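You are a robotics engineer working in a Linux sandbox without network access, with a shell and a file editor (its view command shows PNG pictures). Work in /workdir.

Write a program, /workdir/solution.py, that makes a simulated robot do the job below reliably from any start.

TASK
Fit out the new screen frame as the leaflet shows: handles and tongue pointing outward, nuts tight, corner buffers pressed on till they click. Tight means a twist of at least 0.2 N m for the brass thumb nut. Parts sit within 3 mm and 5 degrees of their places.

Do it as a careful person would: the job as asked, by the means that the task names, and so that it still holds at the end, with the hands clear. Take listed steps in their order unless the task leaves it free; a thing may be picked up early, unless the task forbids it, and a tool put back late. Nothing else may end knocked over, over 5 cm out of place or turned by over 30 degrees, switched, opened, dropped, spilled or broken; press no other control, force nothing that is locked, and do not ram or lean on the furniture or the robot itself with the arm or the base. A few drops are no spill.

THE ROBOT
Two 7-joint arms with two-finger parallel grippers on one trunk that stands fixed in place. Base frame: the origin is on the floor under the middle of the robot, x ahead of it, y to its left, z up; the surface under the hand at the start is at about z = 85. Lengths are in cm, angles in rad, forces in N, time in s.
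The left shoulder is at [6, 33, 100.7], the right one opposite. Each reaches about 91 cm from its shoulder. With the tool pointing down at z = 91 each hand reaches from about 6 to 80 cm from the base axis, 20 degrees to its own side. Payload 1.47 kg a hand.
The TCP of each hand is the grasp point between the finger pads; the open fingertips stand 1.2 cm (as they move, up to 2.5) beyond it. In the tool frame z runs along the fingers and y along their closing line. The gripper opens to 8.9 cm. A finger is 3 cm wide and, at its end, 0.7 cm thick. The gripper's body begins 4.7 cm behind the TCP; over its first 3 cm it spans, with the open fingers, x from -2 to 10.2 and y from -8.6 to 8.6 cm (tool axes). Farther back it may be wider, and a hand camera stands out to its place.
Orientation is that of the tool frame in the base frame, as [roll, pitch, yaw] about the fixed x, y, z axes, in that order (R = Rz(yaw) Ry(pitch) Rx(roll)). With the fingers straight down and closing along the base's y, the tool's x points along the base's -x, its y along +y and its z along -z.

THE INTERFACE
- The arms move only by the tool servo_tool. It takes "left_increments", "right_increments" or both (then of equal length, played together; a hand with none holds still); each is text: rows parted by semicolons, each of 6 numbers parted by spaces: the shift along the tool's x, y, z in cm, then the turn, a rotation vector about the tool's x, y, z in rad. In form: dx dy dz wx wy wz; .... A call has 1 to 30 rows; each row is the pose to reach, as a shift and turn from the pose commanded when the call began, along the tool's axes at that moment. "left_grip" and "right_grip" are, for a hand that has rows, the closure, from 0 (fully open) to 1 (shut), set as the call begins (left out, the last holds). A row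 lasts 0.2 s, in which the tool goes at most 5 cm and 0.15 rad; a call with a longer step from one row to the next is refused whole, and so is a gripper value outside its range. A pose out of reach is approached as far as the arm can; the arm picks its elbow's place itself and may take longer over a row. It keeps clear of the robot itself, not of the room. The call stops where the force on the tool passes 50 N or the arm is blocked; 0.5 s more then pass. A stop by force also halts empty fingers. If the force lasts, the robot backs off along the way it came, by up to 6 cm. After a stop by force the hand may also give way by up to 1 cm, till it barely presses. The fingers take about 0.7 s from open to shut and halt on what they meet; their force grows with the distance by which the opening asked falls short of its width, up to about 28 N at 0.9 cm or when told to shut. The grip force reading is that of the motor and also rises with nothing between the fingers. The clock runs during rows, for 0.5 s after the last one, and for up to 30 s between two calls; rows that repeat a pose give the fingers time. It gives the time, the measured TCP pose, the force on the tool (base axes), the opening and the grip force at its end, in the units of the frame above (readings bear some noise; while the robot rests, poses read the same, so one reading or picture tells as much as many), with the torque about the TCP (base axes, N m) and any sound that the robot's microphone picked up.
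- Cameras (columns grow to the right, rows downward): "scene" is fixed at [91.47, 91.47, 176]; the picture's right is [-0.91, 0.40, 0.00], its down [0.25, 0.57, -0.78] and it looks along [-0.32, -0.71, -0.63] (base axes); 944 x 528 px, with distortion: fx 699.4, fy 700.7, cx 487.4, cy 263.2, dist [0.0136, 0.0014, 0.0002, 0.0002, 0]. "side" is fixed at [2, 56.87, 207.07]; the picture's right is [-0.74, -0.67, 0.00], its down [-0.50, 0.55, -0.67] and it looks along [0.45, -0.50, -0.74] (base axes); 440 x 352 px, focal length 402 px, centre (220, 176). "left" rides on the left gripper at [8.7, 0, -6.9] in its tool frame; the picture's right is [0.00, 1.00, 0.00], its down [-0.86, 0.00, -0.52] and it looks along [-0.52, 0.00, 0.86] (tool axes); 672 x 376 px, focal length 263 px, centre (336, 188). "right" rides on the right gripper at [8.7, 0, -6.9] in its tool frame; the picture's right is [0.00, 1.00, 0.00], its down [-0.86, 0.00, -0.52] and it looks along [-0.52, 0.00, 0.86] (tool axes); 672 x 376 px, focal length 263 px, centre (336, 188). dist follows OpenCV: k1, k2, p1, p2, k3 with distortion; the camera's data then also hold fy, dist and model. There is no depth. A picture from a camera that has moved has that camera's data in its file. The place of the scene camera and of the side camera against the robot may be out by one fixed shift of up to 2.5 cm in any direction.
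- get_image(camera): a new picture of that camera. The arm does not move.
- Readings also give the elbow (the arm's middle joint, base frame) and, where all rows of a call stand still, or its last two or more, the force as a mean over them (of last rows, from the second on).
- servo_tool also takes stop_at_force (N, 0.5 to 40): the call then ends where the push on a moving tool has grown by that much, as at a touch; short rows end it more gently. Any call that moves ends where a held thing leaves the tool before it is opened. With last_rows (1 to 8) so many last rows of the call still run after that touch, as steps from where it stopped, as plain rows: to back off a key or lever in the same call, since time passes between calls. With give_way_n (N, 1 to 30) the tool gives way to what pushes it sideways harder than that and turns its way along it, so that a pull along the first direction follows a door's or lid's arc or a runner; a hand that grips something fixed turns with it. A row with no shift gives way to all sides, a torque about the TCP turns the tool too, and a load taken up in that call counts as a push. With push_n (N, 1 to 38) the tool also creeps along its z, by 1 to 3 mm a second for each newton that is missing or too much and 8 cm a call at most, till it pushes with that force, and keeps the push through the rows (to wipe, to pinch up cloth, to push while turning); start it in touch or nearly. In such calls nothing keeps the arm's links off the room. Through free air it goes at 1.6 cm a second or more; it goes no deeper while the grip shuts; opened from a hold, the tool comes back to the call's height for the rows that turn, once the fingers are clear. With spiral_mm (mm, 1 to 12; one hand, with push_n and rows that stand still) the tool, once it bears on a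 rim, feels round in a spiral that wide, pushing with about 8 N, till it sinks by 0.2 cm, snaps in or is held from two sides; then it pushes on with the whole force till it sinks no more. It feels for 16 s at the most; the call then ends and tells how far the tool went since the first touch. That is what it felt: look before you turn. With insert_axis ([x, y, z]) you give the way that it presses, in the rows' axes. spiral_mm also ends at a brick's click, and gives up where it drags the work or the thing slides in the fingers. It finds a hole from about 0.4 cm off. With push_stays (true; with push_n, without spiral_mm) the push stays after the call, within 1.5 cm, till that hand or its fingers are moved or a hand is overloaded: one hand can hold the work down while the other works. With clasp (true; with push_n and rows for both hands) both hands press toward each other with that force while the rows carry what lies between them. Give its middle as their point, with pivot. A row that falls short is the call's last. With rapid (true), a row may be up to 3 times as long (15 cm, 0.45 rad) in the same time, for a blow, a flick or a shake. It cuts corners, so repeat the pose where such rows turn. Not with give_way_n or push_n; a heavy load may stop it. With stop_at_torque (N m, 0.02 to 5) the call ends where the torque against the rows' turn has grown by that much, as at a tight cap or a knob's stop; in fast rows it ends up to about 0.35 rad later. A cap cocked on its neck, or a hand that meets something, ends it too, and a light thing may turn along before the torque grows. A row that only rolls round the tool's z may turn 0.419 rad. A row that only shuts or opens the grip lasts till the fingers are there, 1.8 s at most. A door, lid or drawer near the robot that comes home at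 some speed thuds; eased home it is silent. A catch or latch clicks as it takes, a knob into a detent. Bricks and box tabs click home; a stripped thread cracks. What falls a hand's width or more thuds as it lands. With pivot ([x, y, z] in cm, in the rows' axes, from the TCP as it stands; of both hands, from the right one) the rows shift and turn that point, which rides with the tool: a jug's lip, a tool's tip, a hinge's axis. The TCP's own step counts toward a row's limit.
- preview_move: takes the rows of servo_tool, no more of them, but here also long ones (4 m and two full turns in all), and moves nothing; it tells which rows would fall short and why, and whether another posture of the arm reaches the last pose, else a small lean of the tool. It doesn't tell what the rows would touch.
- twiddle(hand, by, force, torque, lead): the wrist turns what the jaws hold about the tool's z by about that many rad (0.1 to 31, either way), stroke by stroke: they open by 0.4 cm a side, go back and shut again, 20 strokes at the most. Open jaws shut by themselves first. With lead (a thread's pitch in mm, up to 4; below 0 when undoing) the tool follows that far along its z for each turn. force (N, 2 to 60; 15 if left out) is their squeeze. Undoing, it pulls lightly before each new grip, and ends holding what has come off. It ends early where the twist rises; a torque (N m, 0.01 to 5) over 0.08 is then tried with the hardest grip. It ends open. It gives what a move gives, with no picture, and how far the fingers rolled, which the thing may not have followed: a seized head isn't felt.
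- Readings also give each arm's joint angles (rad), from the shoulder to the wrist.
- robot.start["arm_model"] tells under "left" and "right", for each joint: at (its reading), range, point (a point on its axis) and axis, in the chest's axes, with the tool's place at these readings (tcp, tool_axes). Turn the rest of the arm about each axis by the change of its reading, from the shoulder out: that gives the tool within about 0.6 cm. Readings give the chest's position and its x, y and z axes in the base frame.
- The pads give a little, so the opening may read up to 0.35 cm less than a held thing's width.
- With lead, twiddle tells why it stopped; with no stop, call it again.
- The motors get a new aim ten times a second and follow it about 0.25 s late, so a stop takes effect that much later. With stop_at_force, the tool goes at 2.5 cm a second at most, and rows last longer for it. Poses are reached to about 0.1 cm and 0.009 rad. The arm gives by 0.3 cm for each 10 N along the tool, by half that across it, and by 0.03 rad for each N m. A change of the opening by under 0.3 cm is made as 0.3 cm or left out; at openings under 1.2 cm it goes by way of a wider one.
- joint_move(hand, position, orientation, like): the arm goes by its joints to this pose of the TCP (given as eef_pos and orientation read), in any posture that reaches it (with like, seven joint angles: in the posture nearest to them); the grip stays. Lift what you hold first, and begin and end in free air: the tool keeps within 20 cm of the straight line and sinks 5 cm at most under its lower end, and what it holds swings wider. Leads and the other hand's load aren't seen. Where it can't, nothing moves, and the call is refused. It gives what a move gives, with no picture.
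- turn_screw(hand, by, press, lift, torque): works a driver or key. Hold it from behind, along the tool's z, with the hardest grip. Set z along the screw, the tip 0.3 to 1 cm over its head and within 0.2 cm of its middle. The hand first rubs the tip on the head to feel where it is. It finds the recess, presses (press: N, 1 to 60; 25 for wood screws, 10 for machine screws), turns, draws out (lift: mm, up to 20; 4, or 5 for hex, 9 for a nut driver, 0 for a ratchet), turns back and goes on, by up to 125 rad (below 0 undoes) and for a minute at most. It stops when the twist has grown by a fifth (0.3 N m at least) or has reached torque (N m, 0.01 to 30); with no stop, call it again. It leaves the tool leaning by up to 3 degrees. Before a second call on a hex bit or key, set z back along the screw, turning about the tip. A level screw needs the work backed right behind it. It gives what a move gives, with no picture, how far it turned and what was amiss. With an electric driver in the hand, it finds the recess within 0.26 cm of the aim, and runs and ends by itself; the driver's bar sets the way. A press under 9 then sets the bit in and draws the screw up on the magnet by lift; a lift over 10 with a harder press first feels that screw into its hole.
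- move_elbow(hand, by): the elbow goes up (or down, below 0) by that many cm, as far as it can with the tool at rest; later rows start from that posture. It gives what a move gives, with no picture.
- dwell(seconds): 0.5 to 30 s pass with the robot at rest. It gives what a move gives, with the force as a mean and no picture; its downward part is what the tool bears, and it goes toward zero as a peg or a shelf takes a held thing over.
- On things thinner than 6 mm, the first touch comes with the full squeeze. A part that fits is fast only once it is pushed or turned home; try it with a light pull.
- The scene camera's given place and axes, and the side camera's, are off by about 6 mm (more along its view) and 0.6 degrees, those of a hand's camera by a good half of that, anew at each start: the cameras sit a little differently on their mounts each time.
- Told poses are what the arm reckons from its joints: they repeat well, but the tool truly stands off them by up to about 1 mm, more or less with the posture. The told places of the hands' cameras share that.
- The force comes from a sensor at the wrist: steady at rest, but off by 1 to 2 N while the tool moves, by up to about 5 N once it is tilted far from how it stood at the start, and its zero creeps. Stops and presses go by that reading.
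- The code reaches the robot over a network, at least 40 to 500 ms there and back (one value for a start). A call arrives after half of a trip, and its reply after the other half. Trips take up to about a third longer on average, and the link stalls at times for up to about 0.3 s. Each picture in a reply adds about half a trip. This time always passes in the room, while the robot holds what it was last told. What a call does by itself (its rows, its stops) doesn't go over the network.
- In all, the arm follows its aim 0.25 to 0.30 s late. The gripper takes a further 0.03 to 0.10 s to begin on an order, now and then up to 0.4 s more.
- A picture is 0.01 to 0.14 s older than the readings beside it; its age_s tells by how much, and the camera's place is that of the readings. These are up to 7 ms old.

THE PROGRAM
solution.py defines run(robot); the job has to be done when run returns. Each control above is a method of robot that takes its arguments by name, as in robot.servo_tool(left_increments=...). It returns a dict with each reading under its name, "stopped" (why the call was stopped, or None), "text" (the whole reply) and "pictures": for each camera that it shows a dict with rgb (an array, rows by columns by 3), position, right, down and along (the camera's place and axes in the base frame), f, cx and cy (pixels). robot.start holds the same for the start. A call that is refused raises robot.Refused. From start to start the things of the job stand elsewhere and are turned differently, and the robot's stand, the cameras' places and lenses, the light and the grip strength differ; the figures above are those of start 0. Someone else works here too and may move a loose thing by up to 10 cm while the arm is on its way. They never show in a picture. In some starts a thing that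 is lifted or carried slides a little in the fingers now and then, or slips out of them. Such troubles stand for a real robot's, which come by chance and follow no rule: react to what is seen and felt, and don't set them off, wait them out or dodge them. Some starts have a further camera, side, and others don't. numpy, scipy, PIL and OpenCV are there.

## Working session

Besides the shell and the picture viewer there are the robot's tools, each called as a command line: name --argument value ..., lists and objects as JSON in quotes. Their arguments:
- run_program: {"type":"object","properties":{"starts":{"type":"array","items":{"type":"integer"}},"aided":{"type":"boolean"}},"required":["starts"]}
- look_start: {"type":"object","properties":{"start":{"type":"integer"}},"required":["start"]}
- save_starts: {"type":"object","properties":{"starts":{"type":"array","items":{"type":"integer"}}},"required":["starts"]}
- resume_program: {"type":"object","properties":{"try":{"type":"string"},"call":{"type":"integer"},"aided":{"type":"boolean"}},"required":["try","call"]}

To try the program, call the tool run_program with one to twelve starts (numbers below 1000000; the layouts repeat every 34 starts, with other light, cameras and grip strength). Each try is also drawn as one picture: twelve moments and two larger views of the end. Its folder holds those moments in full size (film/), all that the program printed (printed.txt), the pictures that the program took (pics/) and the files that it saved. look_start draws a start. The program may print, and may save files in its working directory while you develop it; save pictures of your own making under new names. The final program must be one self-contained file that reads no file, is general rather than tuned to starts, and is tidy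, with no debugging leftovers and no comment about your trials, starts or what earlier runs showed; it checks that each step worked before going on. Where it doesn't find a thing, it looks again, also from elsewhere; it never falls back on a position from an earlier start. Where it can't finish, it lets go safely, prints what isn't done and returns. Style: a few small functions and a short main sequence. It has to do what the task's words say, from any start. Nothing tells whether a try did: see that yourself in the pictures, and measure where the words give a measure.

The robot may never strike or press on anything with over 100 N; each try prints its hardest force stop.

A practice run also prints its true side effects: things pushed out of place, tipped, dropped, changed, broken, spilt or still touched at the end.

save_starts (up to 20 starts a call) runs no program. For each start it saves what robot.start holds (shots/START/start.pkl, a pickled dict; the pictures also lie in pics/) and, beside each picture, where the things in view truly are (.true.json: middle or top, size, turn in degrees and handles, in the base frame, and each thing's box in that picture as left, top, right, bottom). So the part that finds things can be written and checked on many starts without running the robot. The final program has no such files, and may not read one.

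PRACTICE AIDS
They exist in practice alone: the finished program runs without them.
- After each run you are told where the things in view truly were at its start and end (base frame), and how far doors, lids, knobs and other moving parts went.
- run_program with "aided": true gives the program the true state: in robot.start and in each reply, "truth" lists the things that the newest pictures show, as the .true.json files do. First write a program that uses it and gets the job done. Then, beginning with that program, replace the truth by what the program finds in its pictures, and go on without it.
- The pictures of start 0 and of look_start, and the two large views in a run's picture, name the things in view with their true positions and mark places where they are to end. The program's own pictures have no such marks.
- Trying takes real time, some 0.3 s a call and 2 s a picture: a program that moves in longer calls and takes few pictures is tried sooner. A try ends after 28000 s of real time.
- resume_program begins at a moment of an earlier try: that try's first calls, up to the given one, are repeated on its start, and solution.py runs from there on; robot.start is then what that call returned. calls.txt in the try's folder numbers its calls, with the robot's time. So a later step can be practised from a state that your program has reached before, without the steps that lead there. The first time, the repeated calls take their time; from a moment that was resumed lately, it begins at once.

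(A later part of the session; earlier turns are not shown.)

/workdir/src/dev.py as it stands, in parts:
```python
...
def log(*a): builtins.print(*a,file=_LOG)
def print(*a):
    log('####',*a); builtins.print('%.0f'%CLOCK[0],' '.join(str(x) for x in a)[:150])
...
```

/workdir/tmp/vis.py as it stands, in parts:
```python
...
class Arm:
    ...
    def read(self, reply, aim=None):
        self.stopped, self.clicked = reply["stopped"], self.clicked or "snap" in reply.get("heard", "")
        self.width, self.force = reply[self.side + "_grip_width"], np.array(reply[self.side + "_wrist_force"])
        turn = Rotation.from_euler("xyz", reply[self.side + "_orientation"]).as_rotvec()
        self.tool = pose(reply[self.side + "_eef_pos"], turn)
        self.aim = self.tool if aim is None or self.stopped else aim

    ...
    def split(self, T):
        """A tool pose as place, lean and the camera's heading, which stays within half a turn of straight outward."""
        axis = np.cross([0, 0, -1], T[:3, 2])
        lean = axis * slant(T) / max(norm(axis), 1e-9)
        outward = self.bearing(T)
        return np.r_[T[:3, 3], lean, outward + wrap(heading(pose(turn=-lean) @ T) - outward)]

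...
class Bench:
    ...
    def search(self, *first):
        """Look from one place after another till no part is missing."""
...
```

run_program --starts '[46,47,48,49,50,51,52,53,54,55,56,57]' --aided true

```text
start 46: the program ran to its end; ended at 784 s after 435 calls; force stops 0; side effects: none; picture: runs/028_start46/film.png
truly, at the start (base frame, cm): screen handle middle [74.0, 32.5, 87.6], turned -90.0 degrees; screen handle middle [74.0, 22.2, 87.6], turned -90.0 degrees; register tongue middle [75.8, -25.0, 86.8], turned 180.0 degrees; brass thumb nut middle [67.0, -19.0, 87.0], turned -90.0 degrees; brass thumb nut middle [67.0, -25.0, 87.0], turned -90.0 degrees; brass thumb nut middle [67.0, -31.0, 87.0], turned -90.0 degrees; corner buffer middle [61.0, 34.5, 87.8], turned -90.0 degrees; corner buffer middle [61.0, -19.0, 87.8], turned -90.0 degrees; corner buffer middle [61.0, -25.0, 87.8], turned -90.0 degrees; corner buffer middle [61.0, -31.0, 87.8], turned -90.0 degrees; front panel of the first station middle [42.7, -68.2, 85.0], its own corners [[38.8, -52.5, 85.0], [38.4, -82.5, 85.0], [49.0, -84.9, 85.0], [50.2, -53.1, 85.0]], 100% lying open; small squeegee middle [53.7, 57.0, 88.4], turned -90.0 degrees; first near register stop middle [19.2, -69.6, 84.3], slid to 0.0 (shut -4.0, open 4.0); middle panel of the first station middle [58.9, -69.7, 85.0], its own corners [[55.0, -54.2, 85.0], [54.7, -84.0, 85.0], [65.1, -86.0, 85.0], [66.4, -55.0, 85.0]], 100% lying open
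truly, at the end (base frame, cm): screen handle middle [67.5, 14.3, 89.2], turned 90.0 degrees; screen handle middle [67.5, -12.3, 89.2], turned -90.0 degrees; register tongue middle [66.8, 0.2, 87.0], turned 8.0 degrees; brass thumb nut middle [67.0, -19.0, 87.0], turned -90.0 degrees; brass thumb nut middle [67.0, -25.0, 87.0], turned -90.0 degrees; brass thumb nut middle [67.0, -31.0, 87.0], turned -90.0 degrees; corner buffer middle [61.0, 34.5, 87.8], turned -90.0 degrees; corner buffer middle [61.0, -19.0, 87.8], turned -90.0 degrees; corner buffer middle [61.0, -25.0, 87.8], turned -90.0 degrees; corner buffer middle [61.0, -31.0, 87.8], turned -90.0 degrees; small squeegee middle [53.7, 57.0, 88.4], turned -90.0 degrees; front panel of the first station middle [42.7, -68.2, 85.0], its own corners [[38.8, -52.5, 85.0], [38.4, -82.5, 85.0], [49.0, -84.9, 85.0], [50.2, -53.1, 85.0]], 100% lying open; first near wing screw middle [18.8, -69.6, 87.5], turned to 0.0 degrees (shut 0.0, open 180.0); middle panel of the first station middle [58.9, -69.7, 85.0], its own corners [[55.0, -54.2, 85.0], [54.7, -84.0, 85.0], [65.1, -86.0, 85.0], [66.4, -55.0, 85.0]], 100% lying open; sample screen middle [72.5, 57.0, 86.3], turned -90.0 degrees; first near register stop middle [19.2, -69.6, 84.3], slid to 0.0 (shut -4.0, open 4.0)
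truly, parts that move: first near register stop slides from -40 (shut) to 40 (open) mm: 0 at the start, 0 to 0 on the way, 0 at the end; first near wing screw turns from 0 (shut) to 180 (open) degrees: 0 at the start, 0 to 0 on the way, 0 at the end
321 Trying again: test drop of handle
432 Trying again: test drop of tongue
470 Trying again: the tongue is no longer there
520 Trying again: the tongue is no longer there
570 Trying again: the tongue is no longer there
621 Trying again: the tongue is no longer there
674 Trying again: the tongue is no longer there
722 Trying again: the tongue is no longer there
773 Trying again: the tongue is no longer there
773 Stopped: the tongue could not be fitted. Not done: tongue, right nut, tongue's nut, left nut, far left buffer, far right buffer, near right buffer, ne

start 47: the program ran to its end; ended at 1506 s after 811 calls; force stops 0; side effects: none; picture: runs/028_start47/film.png
truly, at the start (base frame, cm): screen handle middle [74.0, 32.5, 87.6], turned -90.0 degrees; screen handle middle [74.0, 22.2, 87.6], turned -90.0 degrees; register tongue middle [75.8, -25.0, 86.8], turned 180.0 degrees; brass thumb nut middle [67.0, -19.0, 87.0], turned -90.0 degrees; brass thumb nut middle [67.0, -25.0, 87.0], turned -90.0 degrees; brass thumb nut middle [67.0, -31.0, 87.0], turned -90.0 degrees; corner buffer middle [61.0, 34.5, 87.8], turned -90.0 degrees; corner buffer middle [61.0, -19.0, 87.8], turned -90.0 degrees; corner buffer middle [61.0, -25.0, 87.8], turned -90.0 degrees; corner buffer middle [61.0, -31.0, 87.8], turned -90.0 degrees; front panel of the first station middle [42.7, -68.2, 85.0], its own corners [[38.8, -52.5, 85.0], [38.4, -82.5, 85.0], [49.0, -84.9, 85.0], [50.2, -53.1, 85.0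]], 100% lying open; first near register stop middle [19.2, -69.6, 84.3], slid to 0.0 (shut -4.0, open 4.0); middle panel of the first station middle [58.9, -69.7, 85.0], its own corners [[55.0, -54.2, 85.0], [54.7, -84.0, 85.0], [65.1, -86.0, 85.0], [66.4, -55.0, 85.0]], 100% lying open; screen parts board middle [65.0, 1.0, 86.0], turned -90.0 degrees; new screen frame middle [67.5, 1.0, 88.3], turned -90.0 degrees
truly, at the end (base frame, cm): screen handle middle [67.5, 14.3, 89.2], turned 90.0 degrees; screen handle middle [67.5, -12.3, 89.2], turned -90.0 degrees; register tongue middle [56.0, 1.1, 89.2], turned 180.0 degrees; brass thumb nut middle [67.5, 12.3, 90.6], turned 53.0 degrees; corner buffer middle [76.8, 12.3, 90.2], turned -107.0 degrees; corner buffer middle [76.8, -10.3, 90.2], turned -92.0 degrees; corner buffer middle [58.2, -10.3, 90.2], turned -180.0 degrees; corner buffer middle [59.8, -22.6, 87.4], turned 133.0 degrees; small squeegee middle [53.7, 57.0, 88.4], turned -90.0 degrees; front panel of the first station middle [42.7, -68.2, 85.0], its own corners [[38.8, -52.5, 85.0], [38.4, -82.5, 85.0], [49.0, -84.9, 85.0], [50.2, -53.1, 85.0]], 100% lying open; first near wing screw middle [18.8, -69.6, 87.5], turned to 0.0 degrees (shut 0.0, open 180.0); middle panel of the first station middle [58.9, -69.7, 85.0], its own corners [[55.0, -54.2, 85.0], [54.7, -84.0, 85.0], [65.1, -86.0, 85.0], [66.4, -55.0, 85.0]], 100% lying open; sample screen middle [72.5, 57.0, 86.3], turned -90.0 degrees; first near register stop middle [19.2, -69.6, 84.3], slid to 0.0 (shut -4.0, open 4.0)
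truly, parts that move: first near register stop slides from -40 (shut) to 40 (open) mm: 0 at the start, 0 to 0 on the way, 0 at the end; first near wing screw turns from 0 (shut) to 180 (open) degrees: 0 at the start, 0 to 0 on the way, 0 at the end
356 Trying again: test drop of handle
435 Trying again: test drop of tongue
726 Trying again: test drop of nut
1156 Trying again: test drop of buffer
1224 Trying again: the buffer is no longer there
1265 Trying again: the buffer is no longer there
1306 Trying again: the buffer is no longer there
1340 Trying again: the buffer is no longer there
1381 Trying again: the buffer is no longer there
1422 Trying again: the buffer is no longer there
1457 Trying again: the buffer is no longer there
1498 Trying again: the buffer is no longer there
1498 Stopped: the buffer could not be fitted. Not done: near left buffer.

start 48: the program ran to its end; ended at 865 s after 468 calls; force stops 0; side effects: none; picture: runs/028_start48/film.png
truly, at the start (base frame, cm): screen handle middle [74.0, 32.5, 87.6], turned -90.0 degrees; screen handle middle [74.0, 22.2, 87.6], turned -90.0 degrees; register tongue middle [75.8, -25.0, 86.8], turned 180.0 degrees; brass thumb nut middle [67.0, -19.0, 87.0], turned -90.0 degrees; brass thumb nut middle [67.0, -25.0, 87.0], turned -90.0 degrees; brass thumb nut middle [67.0, -31.0, 87.0], turned -90.0 degrees; corner buffer middle [61.0, 34.5, 87.8], turned -90.0 degrees; corner buffer middle [61.0, -19.0, 87.8], turned -90.0 degrees; corner buffer middle [61.0, -25.0, 87.8], turned -90.0 degrees; corner buffer middle [61.0, -31.0, 87.8], turned -90.0 degrees; small squeegee middle [53.7, 57.0, 88.4], turned -90.0 degrees
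truly, at the end (base frame, cm): screen handle middle [67.5, 14.3, 89.2], turned 90.0 degrees; screen handle middle [67.6, -12.3, 89.2], turned -90.0 degrees; register tongue middle [56.0, 1.0, 89.2], turned -180.0 degrees; brass thumb nut middle [67.0, -19.0, 87.0], turned -90.0 degrees; brass thumb nut middle [64.5, -17.2, 87.0], turned -59.0 degrees; brass thumb nut middle [67.0, -31.0, 87.0], turned -90.0 degrees; corner buffer middle [61.0, 34.5, 87.8], turned -90.0 degrees; corner buffer middle [61.0, -19.0, 87.8], turned -90.0 degrees; corner buffer middle [61.0, -25.0, 87.8], turned -90.0 degrees; corner buffer middle [61.0, -31.0, 87.8], turned -90.0 degrees; small squeegee middle [53.7, 57.0, 88.4], turned -90.0 degrees; front panel of the first station middle [42.7, -68.2, 85.0], its own corners [[38.8, -52.5, 85.0], [38.4, -82.5, 85.0], [49.0, -84.9, 85.0], [50.2, -53.1, 85.0]], 100% lying open; first near wing screw middle [18.8, -69.6, 87.5], turned to 0.0 degrees (shut 0.0, open 180.0); middle panel of the first station middle [58.9, -69.7, 85.0], its own corners [[55.0, -54.2, 85.0], [54.7, -84.0, 85.0], [65.1, -86.0, 85.0], [66.4, -55.0, 85.0]], 100% lying open; sample screen middle [72.5, 57.0, 86.3], turned -90.0 degrees; first near register stop middle [19.2, -69.6, 84.3], slid to 0.0 (shut -4.0, open 4.0)
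truly, parts that move: first near wing screw turns from 0 (shut) to 180 (open) degrees: 0 at the start, 0 to 0 on the way, 0 at the end; first near register stop slides from -40 (shut) to 40 (open) mm: 0 at the start, 0 to 0 on the way, 0 at the end
338 Trying again: test drop of handle
401 Trying again: the fingers met something
448 Trying again: test drop of tongue
513 Trying again: test drop of nut
555 Trying again: the nut is no longer there
608 Trying again: the fingers met something
661 Trying again: the fingers met something
706 Trying again: the nut is no longer there
760 Trying again: the fingers met something
811 Trying again: the nut is no longer there
854 Trying again: the nut is no longer there
854 Stopped: the nut could not be fitted. Not done: right nut, tongue's nut, left nut, far left buffer, far right buffer, near right buffer, near left buf

start 49: the program ran to its end; ended at 792 s after 434 calls; force stops 0; side effects: none; picture: runs/028_start49/film.png
truly, at the start (base frame, cm): screen handle middle [74.0, 32.5, 87.6], turned -90.0 degrees; screen handle middle [74.0, 22.2, 87.6], turned -90.0 degrees; register tongue middle [75.8, -25.0, 86.8], turned 180.0 degrees; brass thumb nut middle [67.0, -19.0, 87.0], turned -90.0 degrees; brass thumb nut middle [67.0, -25.0, 87.0], turned -90.0 degrees; brass thumb nut middle [67.0, -31.0, 87.0], turned -90.0 degrees; corner buffer middle [61.0, 34.5, 87.8], turned -90.0 degrees; corner buffer middle [61.0, -19.0, 87.8], turned -90.0 degrees; corner buffer middle [61.0, -25.0, 87.8], turned -90.0 degrees; corner buffer middle [61.0, -31.0, 87.8], turned -90.0 degrees; front panel of the first station middle [42.7, -68.2, 85.0], its own corners [[38.8, -52.5, 85.0], [38.4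, -82.5, 85.0], [49.0, -84.9, 85.0], [50.2, -53.1, 85.0]], 100% lying open; first near wing screw middle [18.8, -69.6, 87.5], turned to 0.0 degrees (shut 0.0, open 180.0); first near register stop middle [19.2, -69.6, 84.3], slid to 0.0 (shut -4.0, open 4.0); small squeegee middle [53.7, 57.0, 88.4], turned -90.0 degrees; middle panel of the first station middle [58.9, -69.7, 85.0], its own corners [[55.0, -54.2, 85.0], [54.7, -84.0, 85.0], [65.1, -86.0, 85.0], [66.4, -55.0, 85.0]], 100% lying open
truly, at the end (base frame, cm): screen handle middle [67.6, 14.2, 89.2], turned 90.0 degrees; screen handle middle [67.5, -12.3, 89.2], turned -90.0 degrees; register tongue middle [66.7, -0.8, 87.0], turned 3.0 degrees; brass thumb nut middle [67.0, -19.0, 87.0], turned -90.0 degrees; brass thumb nut middle [67.0, -25.0, 87.0], turned -90.0 degrees; brass thumb nut middle [67.0, -31.0, 87.0], turned -90.0 degrees; corner buffer middle [61.0, 34.5, 87.8], turned -90.0 degrees; corner buffer middle [61.0, -19.0, 87.8], turned -90.0 degrees; corner buffer middle [61.0, -25.0, 87.8], turned -90.0 degrees; corner buffer middle [61.0, -31.0, 87.8], turned -90.0 degrees; small squeegee middle [53.7, 57.0, 88.4], turned -90.0 degrees; front panel of the first station middle [42.7, -68.2, 85.0], its own corners [[38.8, -52.5, 85.0], [38.4, -82.5, 85.0], [49.0, -84.9, 85.0], [50.2, -53.1, 85.0]], 100% lying open; first near wing screw middle [18.8, -69.6, 87.5], turned to 0.0 degrees (shut 0.0, open 180.0); middle panel of the first station middle [58.9, -69.7, 85.0], its own corners [[55.0, -54.2, 85.0], [54.7, -84.0, 85.0], [65.1, -86.0, 85.0], [66.4, -55.0, 85.0]], 100% lying open; sample screen middle [72.5, 57.0, 86.3], turned -90.0 degrees; first near register stop middle [19.2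, -69.6, 84.3], slid to 0.0 (shut -4.0, open 4.0)
truly, parts that move: first near wing screw turns from 0 (shut) to 180 (open) degrees: 0 at the start, 0 to 0 on the way, 0 at the end; first near register stop slides from -40 (shut) to 40 (open) mm: 0 at the start, 0 to 0 on the way, 0 at the end
361 Trying again: test drop of handle
440 Trying again: test drop of tongue
476 Trying again: the tongue is no longer there
526 Trying again: the tongue is no longer there
578 Trying again: the tongue is no longer there
628 Trying again: the tongue is no longer there
679 Trying again: the tongue is no longer there
730 Trying again: the tongue is no longer there
781 Trying again: the tongue is no longer there
781 Stopped: the tongue could not be fitted. Not done: tongue, right nut, tongue's nut, left nut, far left buffer, far right buffer, near right buffer, ne

start 50: the program ran to its end; ended at 1887 s after 983 calls; force stops 0; side effects: none; picture: runs/028_start50/film.png
truly, at the start (base frame, cm): screen handle middle [74.0, 32.5, 87.6], turned -90.0 degrees; screen handle middle [74.0, 22.2, 87.6], turned -90.0 degrees; register tongue middle [75.8, -25.0, 86.8], turned 180.0 degrees; brass thumb nut middle [67.0, -19.0, 87.0], turned -90.0 degrees; brass thumb nut middle [67.0, -25.0, 87.0], turned -90.0 degrees; brass thumb nut middle [67.0, -31.0, 87.0], turned -90.0 degrees; corner buffer middle [61.0, 34.5, 87.8], turned -90.0 degrees; corner buffer middle [61.0, -19.0, 87.8], turned -90.0 degrees; corner buffer middle [61.0, -25.0, 87.8], turned -90.0 degrees; corner buffer middle [61.0, -31.0, 87.8], turned -90.0 degrees; small squeegee middle [53.7, 57.0, 88.4], turned -90.0 degrees
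truly, at the end (base frame, cm): screen handle middle [67.5, 14.4, 89.2], turned 90.0 degrees; screen handle middle [67.5, -12.2, 89.2], turned -90.0 degrees; register tongue middle [56.0, 1.1, 89.2], turned 180.0 degrees; brass thumb nut middle [68.6, -18.3, 87.4], turned -65.0 degrees; brass thumb nut middle [69.9, -16.9, 87.4], turned -69.0 degrees; brass thumb nut middle [67.5, -10.2, 90.6], turned -103.0 degrees; corner buffer middle [61.0, 34.5, 87.8], turned -90.0 degrees; corner buffer middle [61.0, -19.0, 87.8], turned -90.0 degrees; corner buffer middle [61.0, -25.0, 87.8], turned -90.0 degrees; corner buffer middle [61.0, -31.0, 87.8], turned -90.0 degrees; small squeegee middle [53.7, 57.0, 88.4], turned -90.0 degrees; front panel of the first station middle [42.7, -68.2, 85.0], its own corners [[38.8, -52.5, 85.0], [38.4, -82.5, 85.0], [49.0, -84.9, 85.0], [50.2, -53.1, 85.0]], 100% lying open; first near wing screw middle [18.8, -69.6, 87.5], turned to 0.0 degrees (shut 0.0, open 180.0); middle panel of the first station middle [58.9, -69.7, 85.0], its own corners [[55.0, -54.2, 85.0], [54.7, -84.0, 85.0], [65.1, -86.0, 85.0], [66.4, -55.0, 85.0]], 100% lying open; sample screen middle [72.5, 57.0, 86.3], turned -90.0 degrees; first near register stop middle [19.2, -69.6, 84.3], slid to 0.0 (shut -4.0, open 4.0)
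truly, parts that move: first near wing screw turns from 0 (shut) to 180 (open) degrees: 0 at the start, 0 to 0 on the way, 0 at the end; first near register stop slides from -40 (shut) to 40 (open) mm: 0 at the start, 0 to 0 on the way, 0 at the end
318 Trying again: test drop of handle
422 Trying again: test drop of tongue
500 Trying again: test drop of nut
646 Trying again: the nut is no longer there
842 Trying again: the fingers met something
1038 Trying again: the nut is no longer there
1192 Trying again: the nut is no longer there
1341 Trying again: the nut is no longer there
1522 Trying again: the nut has moved
1708 Trying again: the fingers met something
1880 Trying again: the fingers met something
1880 Stopped: the nut could not be fitted. Not done: tongue's nut, left nut, far left buffer, far right buffer, near right buffer, near left buffer.

start 51: the program ran to its end; ended at 1118 s after 590 calls; force stops 0; side effects: none; picture: runs/028_start51/film.png
truly, at the start (base frame, cm): screen handle middle [74.0, 32.5, 87.6], turned -90.0 degrees; screen handle middle [74.0, 22.2, 87.6], turned -90.0 degrees; register tongue middle [75.8, -25.0, 86.8], turned 180.0 degrees; brass thumb nut middle [67.0, -19.0, 87.0], turned -90.0 degrees; brass thumb nut middle [67.0, -25.0, 87.0], turned -90.0 degrees; brass thumb nut middle [67.0, -31.0, 87.0], turned -90.0 degrees; corner buffer middle [61.0, 34.5, 87.8], turned -90.0 degrees; corner buffer middle [61.0, -19.0, 87.8], turned -90.0 degrees; corner buffer middle [61.0, -25.0, 87.8], turned -90.0 degrees; corner buffer middle [61.0, -31.0, 87.8], turned -90.0 degrees; front panel of the first station middle [42.7, -68.2, 85.0], its own corners [[38.8, -52.5, 85.0], [38.4, -82.5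, 85.0], [49.0, -84.9, 85.0], [50.2, -53.1, 85.0]], 100% lying open; first near register stop middle [19.2, -69.6, 84.3], slid to 0.0 (shut -4.0, open 4.0); middle panel of the first station middle [58.9, -69.7, 85.0], its own corners [[55.0, -54.2, 85.0], [54.7, -84.0, 85.0], [65.1, -86.0, 85.0], [66.4, -55.0, 85.0]], 100% lying open; screen parts board middle [65.0, 1.0, 86.0], turned -90.0 degrees; new screen frame middle [67.5, 1.0, 88.3], turned -90.0 degrees
truly, at the end (base frame, cm): screen handle middle [67.5, 14.3, 89.2], turned 90.0 degrees; screen handle middle [67.5, -12.3, 89.2], turned -90.0 degrees; register tongue middle [56.0, 1.0, 89.2], turned -180.0 degrees; brass thumb nut middle [66.6, -19.1, 87.0], turned -77.0 degrees; brass thumb nut middle [67.5, -10.3, 90.6], turned -108.0 degrees; brass thumb nut middle [59.8, -15.7, 87.0], turned -47.0 degrees; corner buffer middle [61.0, 34.5, 87.8], turned -90.0 degrees; corner buffer middle [61.0, -19.0, 87.8], turned -90.0 degrees; corner buffer middle [61.0, -25.0, 87.8], turned -90.0 degrees; corner buffer middle [61.0, -31.0, 87.8], turned -90.0 degrees; small squeegee middle [53.7, 57.0, 88.4], turned -90.0 degrees; front panel of the first station middle [42.7, -68.2, 85.0], its own corners [[38.8, -52.5, 85.0], [38.4, -82.5, 85.0], [49.0, -84.9, 85.0], [50.2, -53.1, 85.0]], 100% lying open; first near wing screw middle [18.8, -69.6, 87.5], turned to 0.0 degrees (shut 0.0, open 180.0); middle panel of the first station middle [58.9, -69.7, 85.0], its own corners [[55.0, -54.2, 85.0], [54.7, -84.0, 85.0], [65.1, -86.0, 85.0], [66.4, -55.0, 85.0]], 100% lying open; sample screen middle [72.5, 57.0, 86.3], turned -90.0 degrees; first near register stop middle [19.2, -69.6, 84.3], slid to 0.0 (shut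 -4.0, open 4.0)
truly, parts that move: first near register stop slides from -40 (shut) to 40 (open) mm: 0 at the start, 0 to 0 on the way, 0 at the end; first near wing screw turns from 0 (shut) to 180 (open) degrees: 0 at the start, 0 to 0 on the way, 0 at the end
493 Trying again: stopped in row 4 (left hand): the held thing left the tool; the commanded pose is now the measured one
610 Trying again: test drop of tongue
794 Trying again: test drop of nut
837 Trying again: the nut is no longer there
880 Trying again: the nut is no longer there
924 Trying again: the nut is no longer there
969 Trying again: the nut is no longer there
1014 Trying again: the nut is no longer there
1063 Trying again: the nut is no longer there
1111 Trying again: the nut is no longer there
1111 Stopped: the nut could not be fitted. Not done: tongue's nut, left nut, far left buffer, far right buffer, near right buffer, near left buffer.

start 52: the program ran to its end; ended at 1383 s after 731 calls; force stops 0; side effects: none; picture: runs/028_start52/film.png
truly, at the start (base frame, cm): screen handle middle [74.0, 32.5, 87.6], turned -90.0 degrees; screen handle middle [74.0, 22.2, 87.6], turned -90.0 degrees; register tongue middle [75.8, -25.0, 86.8], turned 180.0 degrees; brass thumb nut middle [67.0, -19.0, 87.0], turned -90.0 degrees; brass thumb nut middle [67.0, -25.0, 87.0], turned -90.0 degrees; brass thumb nut middle [67.0, -31.0, 87.0], turned -90.0 degrees; corner buffer middle [61.0, 34.5, 87.8], turned -90.0 degrees; corner buffer middle [61.0, -19.0, 87.8], turned -90.0 degrees; corner buffer middle [61.0, -25.0, 87.8], turned -90.0 degrees; corner buffer middle [61.0, -31.0, 87.8], turned -90.0 degrees; front panel of the first station middle [42.7,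 -68.2, 85.0], its own corners [[38.8, -52.5, 85.0], [38.4, -82.5, 85.0], [49.0, -84.9, 85.0], [50.2, -53.1, 85.0]], 100% lying open; first near wing screw middle [18.8, -69.6, 87.5], turned to 0.0 degrees (shut 0.0, open 180.0); first near register stop middle [19.2, -69.6, 84.3], slid to 0.0 (shut -4.0, open 4.0); small squeegee middle [53.7, 57.0, 88.4], turned -90.0 degrees; middle panel of the first station middle [58.9, -69.7, 85.0], its own corners [[55.0, -54.2, 85.0], [54.7, -84.0, 85.0], [65.1, -86.0, 85.0], [66.4, -55.0, 85.0]], 100% lying open
truly, at the end (base frame, cm): screen handle middle [67.6, 14.2, 89.2], turned 90.0 degrees; screen handle middle [67.5, -12.3, 89.2], turned -90.0 degrees; register tongue middle [56.0, 0.9, 89.2], turned -180.0 degrees; brass thumb nut middle [67.5, 12.2, 90.6], turned -135.0 degrees; brass thumb nut middle [67.5, -10.4, 90.6], turned 173.0 degrees; brass thumb nut middle [58.2, 0.9, 90.6], turned -102.0 degrees; corner buffer middle [76.8, 12.2, 90.2], turned -105.0 degrees; corner buffer middle [58.2, -10.4, 90.2], turned -66.0 degrees; corner buffer middle [58.2, 12.2, 90.2], turned -113.0 degrees; corner buffer middle [76.8, -10.4, 90.2], turned -78.0 degrees; small squeegee middle [53.7, 57.0, 88.4], turned -90.0 degrees; front panel of the first station middle [42.7, -68.2, 85.0], its own corners [[38.8, -52.5, 85.0], [38.4, -82.5, 85.0], [49.0, -84.9, 85.0], [50.2, -53.1, 85.0]], 100% lying open; first near wing screw middle [18.8, -69.6, 87.5], turned to 0.0 degrees (shut 0.0, open 180.0); middle panel of the first station middle [58.9, -69.7, 85.0], its own corners [[55.0, -54.2, 85.0], [54.7, -84.0, 85.0], [65.1, -86.0, 85.0], [66.4, -55.0, 85.0]], 100% lying open; sample screen middle [72.5, 57.0, 86.3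], turned -90.0 degrees; first near register stop middle [19.2, -69.6, 84.3], slid to 0.0 (shut -4.0, open 4.0)
truly, parts that move: first near wing screw turns from 0 (shut) to 180 (open) degrees: 0 at the start, 0 to 0 on the way, 0 at the end; first near register stop slides from -40 (shut) to 40 (open) mm: 0 at the start, 0 to 0 on the way, 0 at the end
430 Trying again: test drop of handle
548 Trying again: test drop of tongue
633 Trying again: test drop of nut
1238 Trying again: test drop of buffer
1376 The frame is fitted out.

start 53: the program ran to its end; ended at 733 s after 396 calls; force stops 0; side effects: none; picture: runs/028_start53/film.png
truly, at the start (base frame, cm): screen handle middle [74.0, 32.5, 87.6], turned -90.0 degrees; screen handle middle [74.0, 22.2, 87.6], turned -90.0 degrees; register tongue middle [75.8, -25.0, 86.8], turned 180.0 degrees; brass thumb nut middle [67.0, -19.0, 87.0], turned -90.0 degrees; brass thumb nut middle [67.0, -25.0, 87.0], turned -90.0 degrees; brass thumb nut middle [67.0, -31.0, 87.0], turned -90.0 degrees; corner buffer middle [61.0, 34.5, 87.8], turned -90.0 degrees; corner buffer middle [61.0, -19.0, 87.8], turned -90.0 degrees; corner buffer middle [61.0, -25.0, 87.8], turned -90.0 degrees; corner buffer middle [61.0, -31.0, 87.8], turned -90.0 degrees; front panel of the first station middle [42.7, -68.2, 85.0], its own corners [[38.8, -52.4, 85.0], [38.4, -82.5, 85.0], [49.0, -84.9, 85.0], [50.2, -53.0, 85.0]], 100% lying open; first near register stop middle [19.3, -69.6, 84.3], slid to 0.0 (shut -4.0, open 4.0); middle panel of the first station middle [59.0, -69.7, 85.0], its own corners [[55.0, -54.1, 85.0], [54.7, -84.0, 85.0], [65.1, -86.0, 85.0], [66.4, -55.0, 85.0]], 100%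 lying open; screen parts board middle [65.0, 1.0, 86.0], turned -90.0 degrees; new screen frame middle [67.5, 1.0, 88.3], turned -90.0 degrees
truly, at the end (base frame, cm): screen handle middle [67.5, 14.2, 89.2], turned 90.0 degrees; screen handle middle [67.6, -12.3, 89.2], turned -90.0 degrees; register tongue middle [63.2, -4.7, 88.2], turned -150.0 degrees; brass thumb nut middle [67.0, -19.0, 87.0], turned -90.0 degrees; brass thumb nut middle [67.0, -25.0, 87.0], turned -90.0 degrees; brass thumb nut middle [67.0, -31.0, 87.0], turned -90.0 degrees; corner buffer middle [61.0, 34.5, 87.8], turned -90.0 degrees; corner buffer middle [61.0, -19.0, 87.8], turned -90.0 degrees; corner buffer middle [61.0, -25.0, 87.8], turned -90.0 degrees; corner buffer middle [61.0, -31.0, 87.8], turned -90.0 degrees; front panel of the first station middle [42.7, -68.2, 85.0], its own corners [[38.8, -52.4, 85.0], [38.4, -82.5, 85.0], [49.0, -84.9, 85.0], [50.2, -53.0, 85.0]], 100% lying open; first near wing screw middle [18.8, -69.6, 87.5], turned to 0.0 degrees (shut 0.0, open 180.0); middle panel of the first station middle [59.0, -69.7, 85.0], its own corners [[55.0, -54.1, 85.0], [54.7, -84.0, 85.0], [65.1, -86.0, 85.0], [66.4, -55.0, 85.0]], 100% lying open; sample screen middle [72.5, 57.0, 86.3], turned -90.0 degrees; first near register stop middle [19.3, -69.6, 84.3], slid to 0.0 (shut -4.0, open 4.0)
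truly, parts that move: first near register stop slides from -40 (shut) to 40 (open) mm: 0 at the start, 0 to 0 on the way, 0 at the end; first near wing screw turns from 0 (shut) to 180 (open) degrees: 0 at the start, 0 to 0 on the way, 0 at the end
339 Trying again: test drop of handle
457 Trying again: test drop of tongue
494 Trying again: the fingers met something
532 Trying again: the fingers met something
571 Trying again: the fingers met something
610 Trying again: the fingers met something
648 Trying again: the fingers met something
686 Trying again: the fingers met something
724 Trying again: the fingers met something
724 Stopped: the tongue could not be fitted. Not done: tongue, right nut, tongue's nut, left nut, far left buffer, far right buffer, near right buffer, ne

start 54: the program ran to its end; ended at 775 s after 462 calls; force stops 0; side effects: none; picture: runs/028_start54/film.png
truly, at the start (base frame, cm): screen handle middle [74.0, 32.5, 87.6], turned -90.0 degrees; screen handle middle [74.0, 22.2, 87.6], turned -90.0 degrees; register tongue middle [75.8, -25.0, 86.8], turned 180.0 degrees; brass thumb nut middle [67.0, -19.0, 87.0], turned -90.0 degrees; brass thumb nut middle [67.0, -25.0, 87.0], turned -90.0 degrees; brass thumb nut middle [67.0, -31.0, 87.0], turned -90.0 degrees; corner buffer middle [61.0, 34.5, 87.8], turned -90.0 degrees; corner buffer middle [61.0, -19.0, 87.8], turned -90.0 degrees; corner buffer middle [61.0, -25.0, 87.8], turned -90.0 degrees; corner buffer middle [61.0, -31.0, 87.8], turned -90.0 degrees; front panel of the first station middle [42.7, -68.2, 85.0], its own corners [[38.8, -52.5, 85.0], [38.4, -82.5, 85.0], [49.0, -84.9, 85.0], [50.2, -53.1, 85.0]], 100% lying open; first near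 wing screw middle [18.8, -69.6, 87.5], turned to 0.0 degrees (shut 0.0, open 180.0); first near register stop middle [19.2, -69.6, 84.3], slid to 0.0 (shut -4.0, open 4.0); middle panel of the first station middle [58.9, -69.7, 85.0], its own corners [[55.0, -54.2, 85.0], [54.7, -84.0, 85.0], [65.1, -86.0, 85.0], [66.4, -55.0, 85.0]], 100% lying open; screen parts board middle [65.0, 1.0, 86.0], turned -90.0 degrees; new screen frame middle [67.5, 1.0, 88.3], turned -90.0 degrees
truly, at the end (base frame, cm): screen handle middle [67.6, 14.2, 89.2], turned 90.0 degrees; screen handle middle [67.6, -12.3, 89.2], turned -90.0 degrees; register tongue middle [60.7, -4.6, 88.8], turned 180.0 degrees; brass thumb nut middle [67.0, -19.0, 87.0], turned -90.0 degrees; brass thumb nut middle [67.0, -25.0, 87.0], turned -90.0 degrees; brass thumb nut middle [67.0, -31.0, 87.0], turned -90.0 degrees; corner buffer middle [61.0, 34.5, 87.8], turned -90.0 degrees; corner buffer middle [61.0, -19.0, 87.8], turned -90.0 degrees; corner buffer middle [61.0, -25.0, 87.8], turned -90.0 degrees; corner buffer middle [61.0, -31.0, 87.8], turned -90.0 degrees; front panel of the first station middle [42.7, -68.2, 85.0], its own corners [[38.8, -52.5, 85.0], [38.4, -82.5, 85.0], [49.0, -84.9, 85.0], [50.2, -53.1, 85.0]], 100% lying open; first near wing screw middle [18.8, -69.6, 87.5], turned to 0.0 degrees (shut 0.0, open 180.0); middle panel of the first station middle [58.9, -69.7, 85.0], its own corners [[55.0, -54.2, 85.0], [54.7, -84.0, 85.0], [65.1, -86.0, 85.0], [66.4, -55.0, 85.0]], 100% lying open; sample screen middle [72.5, 57.0, 86.3], turned -90.0 degrees; first near register stop middle [19.2, -69.6, 84.3], slid to 0.0 (shut -4.0, open 4.0)
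truly, parts that move: first near wing screw turns from 0 (shut) to 180 (open) degrees: 0 at the start, 0 to 0 on the way, 0 at the end; first near register stop slides from -40 (shut) to 40 (open) mm: 0 at the start, 0 to 0 on the way, 0 at the end
388 Trying again: test drop of handle
523 Trying again: test drop of tongue
555 Trying again: the fingers met something
591 Trying again: the fingers met something
625 Trying again: the fingers met something
661 Trying again: the fingers met something
696 Trying again: the fingers met something
732 Trying again: the fingers met something
766 Trying again: the fingers met something
766 Stopped: the tongue could not be fitted. Not done: tongue, right nut, tongue's nut, left nut, far left buffer, far right buffer, near right buffer, ne

start 55: the program ran to its end; ended at 2020 s after 1055 calls; force stops 0; side effects: none; picture: runs/028_start55/film.png
truly, at the start (base frame, cm): screen handle middle [74.0, 32.5, 87.6], turned -90.0 degrees; screen handle middle [74.0, 22.2, 87.6], turned -90.0 degrees; register tongue middle [75.8, -25.0, 86.8], turned 180.0 degrees; brass thumb nut middle [67.0, -19.0, 87.0], turned -90.0 degrees; brass thumb nut middle [67.0, -25.0, 87.0], turned -90.0 degrees; brass thumb nut middle [67.0, -31.0, 87.0], turned -90.0 degrees; corner buffer middle [61.0, 34.5, 87.8], turned -90.0 degrees; corner buffer middle [61.0, -19.0, 87.8], turned -90.0 degrees; corner buffer middle [61.0, -25.0, 87.8], turned -90.0 degrees; corner buffer middle [61.0, -31.0, 87.8], turned -90.0 degrees; front panel of the first station middle [42.7, -68.2, 85.0], its own corners [[38.8, -52.5, 85.0], [38.4, -82.5, 85.0], [49.0, -84.9, 85.0], [50.2, -53.1, 85.0]], 100% lying open; small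 squeegee middle [53.7, 57.0, 88.4], turned -90.0 degrees; first near register stop middle [19.2, -69.6, 84.3], slid to 0.0 (shut -4.0, open 4.0); middle panel of the first station middle [58.9, -69.7, 85.0], its own corners [[55.0, -54.2, 85.0], [54.7, -84.0, 85.0], [65.1, -86.0, 85.0], [66.4, -55.0, 85.0]], 100% lying open; sample screen middle [72.5, 57.0, 86.3], turned -90.0 degrees
truly, at the end (base frame, cm): screen handle middle [67.6, 14.3, 89.2], turned 90.0 degrees; screen handle middle [67.5, -12.3, 89.2], turned -90.0 degrees; register tongue middle [56.0, 1.0, 89.2], turned 180.0 degrees; brass thumb nut middle [67.0, -19.0, 87.0], turned -90.0 degrees; brass thumb nut middle [67.5, -10.3, 90.6], turned -113.0 degrees; brass thumb nut middle [53.9, 1.0, 89.9], turned -112.0 degrees; corner buffer middle [61.0, -19.0, 87.8], turned -90.0 degrees; corner buffer middle [61.0, -25.0, 87.8], turned -90.0 degrees; corner buffer middle [61.0, -31.0, 87.8], turned -90.0 degrees; small squeegee middle [53.7, 57.0, 88.4], turned -90.0 degrees; front panel of the first station middle [42.7, -68.2, 85.0], its own corners [[38.8, -52.5, 85.0], [38.4, -82.5, 85.0], [49.0, -84.9, 85.0], [50.2, -53.1, 85.0]], 100% lying open; first near wing screw middle [18.8, -69.6, 87.5], turned to 0.0 degrees (shut 0.0, open 180.0); middle panel of the first station middle [58.9, -69.7, 85.0], its own corners [[55.0, -54.2, 85.0], [54.7, -84.0, 85.0], [65.1, -86.0, 85.0], [66.4, -55.0, 85.0]], 100% lying open; sample screen middle [72.5, 57.0, 86.3], turned -90.0 degrees; first near register stop middle [19.2, -69.6, 84.3], slid to 0.0 (shut -4.0, open 4.0)
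truly, parts that move: first near register stop slides from -40 (shut) to 40 (open) mm: 0 at the start, 0 to 0 on the way, 0 at the end; first near wing screw turns from 0 (shut) to 180 (open) degrees: 0 at the start, 0 to 0 on the way, 0 at the end
512 Trying again: test drop of handle
630 Trying again: test drop of tongue
695 Trying again: the tongue is no longer there
892 Trying again: no loose tongue is to be seen
1122 Trying again: no loose tongue is to be seen
1346 Trying again: no loose tongue is to be seen
1585 Trying again: test drop of nut
1643 Trying again: the nut is no longer there
1706 Trying again: the nut is no longer there
1771 Trying again: the nut is no longer there
1835 Trying again: the nut is no longer there
1896 Trying again: the nut is no longer there
1952 Trying again: the nut is no longer there
2011 Trying again: the nut is no longer there
2011 Stopped: the nut could not be fitted. Not done: tongue's nut, left nut, far left buffer, far right buffer, near right buffer, near left buffer.

start 56: the program ran to its end; ended at 1278 s after 697 calls; force stops 0; side effects: none; picture: runs/028_start56/film.png
truly, at the start (base frame, cm): screen handle middle [74.0, 32.5, 87.6], turned -90.0 degrees; screen handle middle [74.0, 22.2, 87.6], turned -90.0 degrees; register tongue middle [75.8, -25.0, 86.8], turned 180.0 degrees; brass thumb nut middle [67.0, -19.0, 87.0], turned -90.0 degrees; brass thumb nut middle [67.0, -25.0, 87.0], turned -90.0 degrees; brass thumb nut middle [67.0, -31.0, 87.0], turned -90.0 degrees; corner buffer middle [61.0, 34.5, 87.8], turned -90.0 degrees; corner buffer middle [61.0, -19.0, 87.8], turned -90.0 degrees; corner buffer middle [61.0, -25.0, 87.8], turned -90.0 degrees; corner buffer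 middle [61.0, -31.0, 87.8], turned -90.0 degrees; screen parts board middle [65.0, 1.0, 86.0], turned -90.0 degrees; new screen frame middle [67.5, 1.0, 88.3], turned -90.0 degrees
truly, at the end (base frame, cm): screen handle middle [67.5, 14.3, 89.2], turned 90.0 degrees; screen handle middle [67.6, -12.3, 89.2], turned -90.0 degrees; register tongue middle [56.0, 0.9, 89.2], turned -180.0 degrees; brass thumb nut middle [67.5, 12.3, 90.6], turned -134.0 degrees; brass thumb nut middle [67.5, -10.3, 90.6], turned -118.0 degrees; brass thumb nut middle [58.2, 1.0, 90.6], turned -123.0 degrees; corner buffer middle [76.8, 12.3, 90.2], turned -117.0 degrees; corner buffer middle [58.2, -10.3, 90.2], turned -75.0 degrees; corner buffer middle [76.8, -10.3, 90.2], turned -75.0 degrees; corner buffer middle [58.2, 12.3, 90.2], turned -59.0 degrees; small squeegee middle [53.7, 57.0, 88.4], turned -90.0 degrees; front panel of the first station middle [42.7, -68.2, 85.0], its own corners [[38.8, -52.5, 85.0], [38.4, -82.5, 85.0], [49.0, -84.9, 85.0], [50.2, -53.1, 85.0]], 100% lying open; first near wing screw middle [18.8, -69.6, 87.5], turned to 0.0 degrees (shut 0.0, open 180.0); middle panel of the first station middle [58.9, -69.7, 85.0], its own corners [[55.0, -54.2, 85.0], [54.7, -84.0, 85.0], [65.1, -86.0, 85.0], [66.4, -55.0, 85.0]], 100% lying open; sample screen middle [72.5, 57.0, 86.3], turned -90.0 degrees; first near register stop middle [19.2, -69.6, 84.3], slid to 0.0 (shut -4.0, open 4.0)
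truly, parts that move: first near wing screw turns from 0 (shut) to 180 (open) degrees: 0 at the start, 0 to 0 on the way, 0 at the end; first near register stop slides from -40 (shut) to 40 (open) mm: 0 at the start, 0 to 0 on the way, 0 at the end
329 Trying again: test drop of handle
440 Trying again: test drop of tongue
628 Trying again: test drop of nut
851 Trying again: stopped in row 5 (left hand): the held thing left the tool; the commanded pose is now the measured one
1104 Trying again: test drop of buffer
1272 The frame is fitted out.

start 57: the program ran to its end; ended at 768 s after 433 calls; force stops 0; side effects: none; picture: runs/028_start57/film.png
truly, at the start (base frame, cm): screen handle middle [74.0, 32.5, 87.6], turned -90.0 degrees; screen handle middle [74.0, 22.2, 87.6], turned -90.0 degrees; register tongue middle [75.8, -25.0, 86.8], turned 180.0 degrees; brass thumb nut middle [67.0, -19.0, 87.0], turned -90.0 degrees; brass thumb nut middle [67.0, -25.0, 87.0], turned -90.0 degrees; brass thumb nut middle [67.0, -31.0, 87.0], turned -90.0 degrees; corner buffer middle [61.0, 34.5, 87.8], turned -90.0 degrees; corner buffer middle [61.0, -19.0, 87.8], turned -90.0 degrees; corner buffer middle [61.0, -25.0, 87.8], turned -90.0 degrees; corner buffer middle [61.0, -31.0, 87.8], turned -90.0 degrees; front panel of the first station middle [42.7, -68.2, 85.0], its own corners [[38.8, -52.5, 85.0], [38.4, -82.5, 85.0], [49.0, -84.9, 85.0], [50.2, -53.1, 85.0]], 100% lying open; small squeegee middle [53.7, 57.0, 88.4], turned -90.0 degrees; first near register stop middle [19.2, -69.6, 84.3], slid to 0.0 (shut -4.0, open 4.0); middle panel of the first station middle [58.9, -69.7, 85.0], its own corners [[55.0, -54.2,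 85.0], [54.7, -84.0, 85.0], [65.1, -86.0, 85.0], [66.4, -55.0, 85.0]], 100% lying open
truly, at the end (base frame, cm): screen handle middle [67.5, 14.2, 89.2], turned 90.0 degrees; screen handle middle [67.5, -12.3, 89.2], turned -90.0 degrees; register tongue middle [66.2, -0.2, 87.0], turned 2.0 degrees; brass thumb nut middle [67.0, -19.0, 87.0], turned -90.0 degrees; brass thumb nut middle [67.0, -25.0, 87.0], turned -90.0 degrees; brass thumb nut middle [67.0, -31.0, 87.0], turned -90.0 degrees; corner buffer middle [61.0, 34.5, 87.8], turned -90.0 degrees; corner buffer middle [61.0, -19.0, 87.8], turned -90.0 degrees; corner buffer middle [61.0, -25.0, 87.8], turned -90.0 degrees; corner buffer middle [61.0, -31.0, 87.8], turned -90.0 degrees; small squeegee middle [53.7, 57.0, 88.4], turned -90.0 degrees; front panel of the first station middle [42.7, -68.2, 85.0], its own corners [[38.8, -52.5, 85.0], [38.4, -82.5, 85.0], [49.0, -84.9, 85.0], [50.2, -53.1, 85.0]], 100% lying open; first near wing screw middle [18.8, -69.6, 87.5], turned to 0.0 degrees (shut 0.0, open 180.0); middle panel of the first station middle [58.9, -69.7, 85.0], its own corners [[55.0, -54.2, 85.0], [54.7, -84.0, 85.0], [65.1, -86.0, 85.0], [66.4, -55.0, 85.0]], 100% lying open; sample screen middle [72.5, 57.0, 86.3], turned -90.0 degrees; first near register stop middle [19.2, -69.6, 84.3], slid to 0.0 (shut -4.0, open 4.0)
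truly, parts that move: first near register stop slides from -40 (shut) to 40 (open) mm: 0 at the start, 0 to 0 on the way, 0 at the end; first near wing screw turns from 0 (shut) to 180 (open) degrees: 0 at the start, 0 to 0 on the way, 0 at the end
346 Trying again: test drop of handle
424 Trying again: test drop of tongue
461 Trying again: the tongue is no longer there
511 Trying again: the tongue is no longer there
558 Trying again: the tongue is no longer there
610 Trying again: the tongue is no longer there
659 Trying again: the tongue is no longer there
707 Trying again: the tongue is no longer there
757 Trying again: the tongue is no longer there
757 Stopped: the tongue could not be fitted. Not done: tongue, right nut, tongue's nut, left nut, far left buffer, far right buffer, near right buffer, ne
```

```bash
cd /workdir; for s in 46 47 48 50 51 53 54 55; do echo "== $s"; python3 - $s <<'E'
import sys,re
L=open('/workdir/runs/028_start%s/log.txt'%sys.argv[1]).read().split('\n')
idx=[i for i,l in enumerate(L) if l.startswith('####') and 'test drop' not in l and 'left the tool' not in l]
k={'48':1,'50':0,'55':4}.get(sys.argv[1],0)
i=idx[k]; j=max(n for n in range(i) if L[n].startswith('== plan'))
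insp=[l for l in L[:j] if re.search(r'locate \w+ q \[\S+ +\S+',l)][-1]
print(re.sub(r' d \[.*\] truth',' truth',insp.strip())[:130]); print(L[j][:150])
for l in L[j+1:i+1]:
    if 'dwell' in l or '_look' in l: continue
    print(re.sub(r' mz.*q7 \S+','',l.strip())[:150])
E
done
```

```text
== 46
locate tongue q [0.86 0.92 0.8  0.84] [64.64 -0.11 87.64] tilt 180 truth [66.8, 0.2, 87.0] yaw 8.0 tilt 180 cpu 1.2
== plan tongue left cost 43.2 lean 152 [64.6 -0.1 87.6] tilt 180 sl 29 tw -2.4 -> [ 52.1 -27.5  92.3] tw -0.7 cpu 0.1
460.6 r park<use                 p [ 41.98 -36.46 109.97] e [-0.06  0.03 -0.04] r 0.008 f [ 0.2 -0.7 -0.1]
461.7 r park<use                 p [ 39.95 -40.01 110.96] e [-0.05 -0.01 -0.04] r 0.006 f [ 0.8 -0.2  0. ]
463.2 r park<use                 p [ 40.   -40.04 111.05] e [ 0.   -0.04  0.05] r 0.004 f [ 0.5 -0.5  0.2]
468.1 l grasp<install            p [58.6   8.62 98.66] e [-0.01 -0.08  0.07] r 0.004 f [0.3 0.1 1.3]
470.0 l grasp<install            p [63.94 -0.34 95.12] e [ 0.02 -0.1   0.08] r 0.003 f [ 0.2 -0.6  1.3]
[v078_l_grasp]
locate tongue NONE q False [64.64 -0.11 87.64]
#### Trying again: the tongue is no longer there
== 47
locate buffer q [1.] [ 58.14 -10.35  88.67] tilt 1 truth [58.2, -10.3, 90.2] yaw -180.0 tilt 0 cpu 0.0
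== plan buffer right cost 20.0 lean 62 [ 60.9 -21.6  87.5] tilt 90 sl 29 tw -2.5 -> [52.  21.9 86.4] tw -0.1 cpu 0.5
1222.6 r grasp<install            p [ 58.65 -22.53  95.94] e [ 0.04  0.02 -0.05] r 0.008 f [-0.6 -0.2 -0.2]
1223.9 r grasp<install            p [ 58.8  -23.72  95.93] e [ 0.07 -0.06 -0.04] r 0.008 f [-0.7 -0.3 -0.5]
[v153_r_grasp]
locate buffer NONE q False [ 60.87 -21.57  87.48]
#### Trying again: the buffer is no longer there
== 48
locate nut q [0.78 0.86 0.   0.75] [ 64.52 -17.19  87.84] tilt 179 truth [64.5, -17.2, 87.0] yaw -59.0 tilt 180 cpu 2.4
== plan nut right cost 84.0 lean 150 [ 64.5 -17.2  87.8] tilt 179 sl 31 tw -2.9 -> [52.2 29.3 87.6] tw 0.0 cpu 6.9
550.5 r grasp<install            p [ 63.99 -17.51  96.56] e [-0.02  0.01 -0.03] r 0.003 f [ 0.4 -0.4 -0.4]
554.9 r grasp<install            p [ 63.39 -17.8   95.74] e [-0.02  0.02 -0.07] r 0.005 f [-0.1  0.3 -0.2]
[v097_r_grasp]
locate nut NONE q False [ 64.52 -17.19  87.84]
#### Trying again: the nut is no longer there
== 50
locate nut q [0.89] [ 67.57 -10.14  89.96] tilt 1 truth [67.5, -10.2, 90.6] yaw -103.0 tilt 0 cpu 0.1
== plan nut right cost 15.4 lean 20 [ 67.1 -19.   86.3] tilt 0 sl 20 tw 0.4 -> [52.   8.  86.3] tw 0.1 cpu 0.9
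645.9 r grasp<install            p [ 66.43 -19.41  95.99] e [0.03 0.05 0.03] r 0.006 f [ 0.4  0.7 -0.7]
[v096_r_grasp]
locate nut NONE q False [ 67.08 -18.95  86.31]
#### Trying again: the nut is no longer there
== 51
locate nut q [0.89 0.9  0.91 0.93] [ 59.69 -15.63  87.91] tilt 179 truth [59.8, -15.7, 87.0] yaw -47.0 tilt 180 cpu 2.4
== plan nut right cost 45.5 lean 150 [ 59.7 -15.6  87.9] tilt 179 sl 30 tw -1.5 -> [51.9 29.2 87.6] tw 0.1 cpu 9.3
834.7 r grasp<install            p [ 59.93 -16.48  96.34] e [-0.04 -0.02 -0.02] r 0.006 f [-0.5 -0.1  0. ]
837.2 r grasp<install            p [ 60.11 -16.78  95.88] e [0.03 0.06 0.02] r 0.008 f [-0.2  0.   0.4]
[v124_r_grasp]
locate nut NONE q False [ 59.69 -15.63  87.91]
#### Trying again: the nut is no longer there
== 53
locate tongue q [0.96 0.92 0.9  0.96] [64.74 -3.82 87.  ] tilt 19 truth [63.2, -4.7, 88.2] yaw -150.0 tilt 19 cpu 1.3
== plan tongue right cost 46.7 lean 25 [64.7 -3.8 87. ] tilt 19 sl 6 tw 0.1 -> [58.2  0.9 88.7] tw -0.6 cpu 1.1
489.4 r grasp<install            p [64.87 -3.8  95.51] e [ 0.02 -0.05 -0.02] r 0.002 f [-0.1  0.  -0.6]
[v078_r_grasp]
locate tongue q [0.95] [64.74 -3.84 87.  ] tilt 19 d [-0.01 -0.02  0.  ] [ 0.     0.001 -0.001] truth [63.2, -4.7, 88.2] yaw -150.0 tilt 19 cpu 0.0
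494.3 r grasp<install            p [64.86 -3.77 91.17] e [0.02 0.01 1.85] r 0.006 f [-0.5  0.3  0.5] stopped in row 13 (right hand): the force on the 
#### Trying again: the fingers met something
== 54
locate tongue q [0.95 0.96 0.96 0.9 ] [62.26 -4.53 87.28] tilt 31 truth [60.7, -4.5, 88.8] yaw 180.0 tilt 30 cpu 1.2
== plan tongue right cost 47.5 lean 30 [62.3 -4.5 87.3] tilt 31 sl 1 tw -0.5 -> [58.2  1.  88.6] tw -0.6 cpu 1.1
550.5 r grasp<install            p [62.73 -4.53 95.85] e [-0.03  0.    0.03] r 0.010 f [-0.1  0.  -0.4]
[v095_r_grasp]
locate tongue q [0.92] [62.3  -4.52 87.28] tilt 31 d [0.04 0.01 0.  ] [-0.002  0.    -0.002] truth [60.7, -4.5, 88.8] yaw 180.0 tilt 30 cpu 0.0
555.1 r grasp<install            p [62.85 -4.48 91.04] e [0.05 0.05 1.4 ] r 0.006 f [-0.5 -0.1  0.6] stopped in row 14 (right hand): the force on the 
#### Trying again: the fingers met something
== 55
locate nut q [0.81 0.93 0.9  0.93] [53.9   1.05 90.73] tilt 180 truth [53.9, 1.0, 89.9] yaw -112.0 tilt 180 cpu 2.2
== plan nut right cost 41.8 lean 151 [53.9  1.  90.7] tilt 180 sl 29 tw 1.7 -> [52.4 22.3 87.5] tw -0.2 cpu 8.9
1634.3 l park<use                 p [ 39.92  39.99 111.14] e [-0.08 -0.01  0.14] r 0.006 f [ 0.  -0.4 -0.1]
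1636.1 l park<use                 p [ 40.01  40.02 110.99] e [ 0.01  0.02 -0.01] r 0.005 f [ 0.1 -0.3  0. ]
1641.8 r grasp<install            p [52.51 -0.08 96.6 ] e [ 0.06 -0.09  0.11] r 0.003 f [0.5 0.5 0.9]
1642.9 r grasp<install            p [53.06  1.9  95.76] e [ 0.02 -0.02 -0.04] r 0.004 f [0.7 0.4 0.4]
[v240_r_grasp]
locate nut NONE q False [53.9   1.05 90.73]
#### Trying again: the nut is no longer there
```

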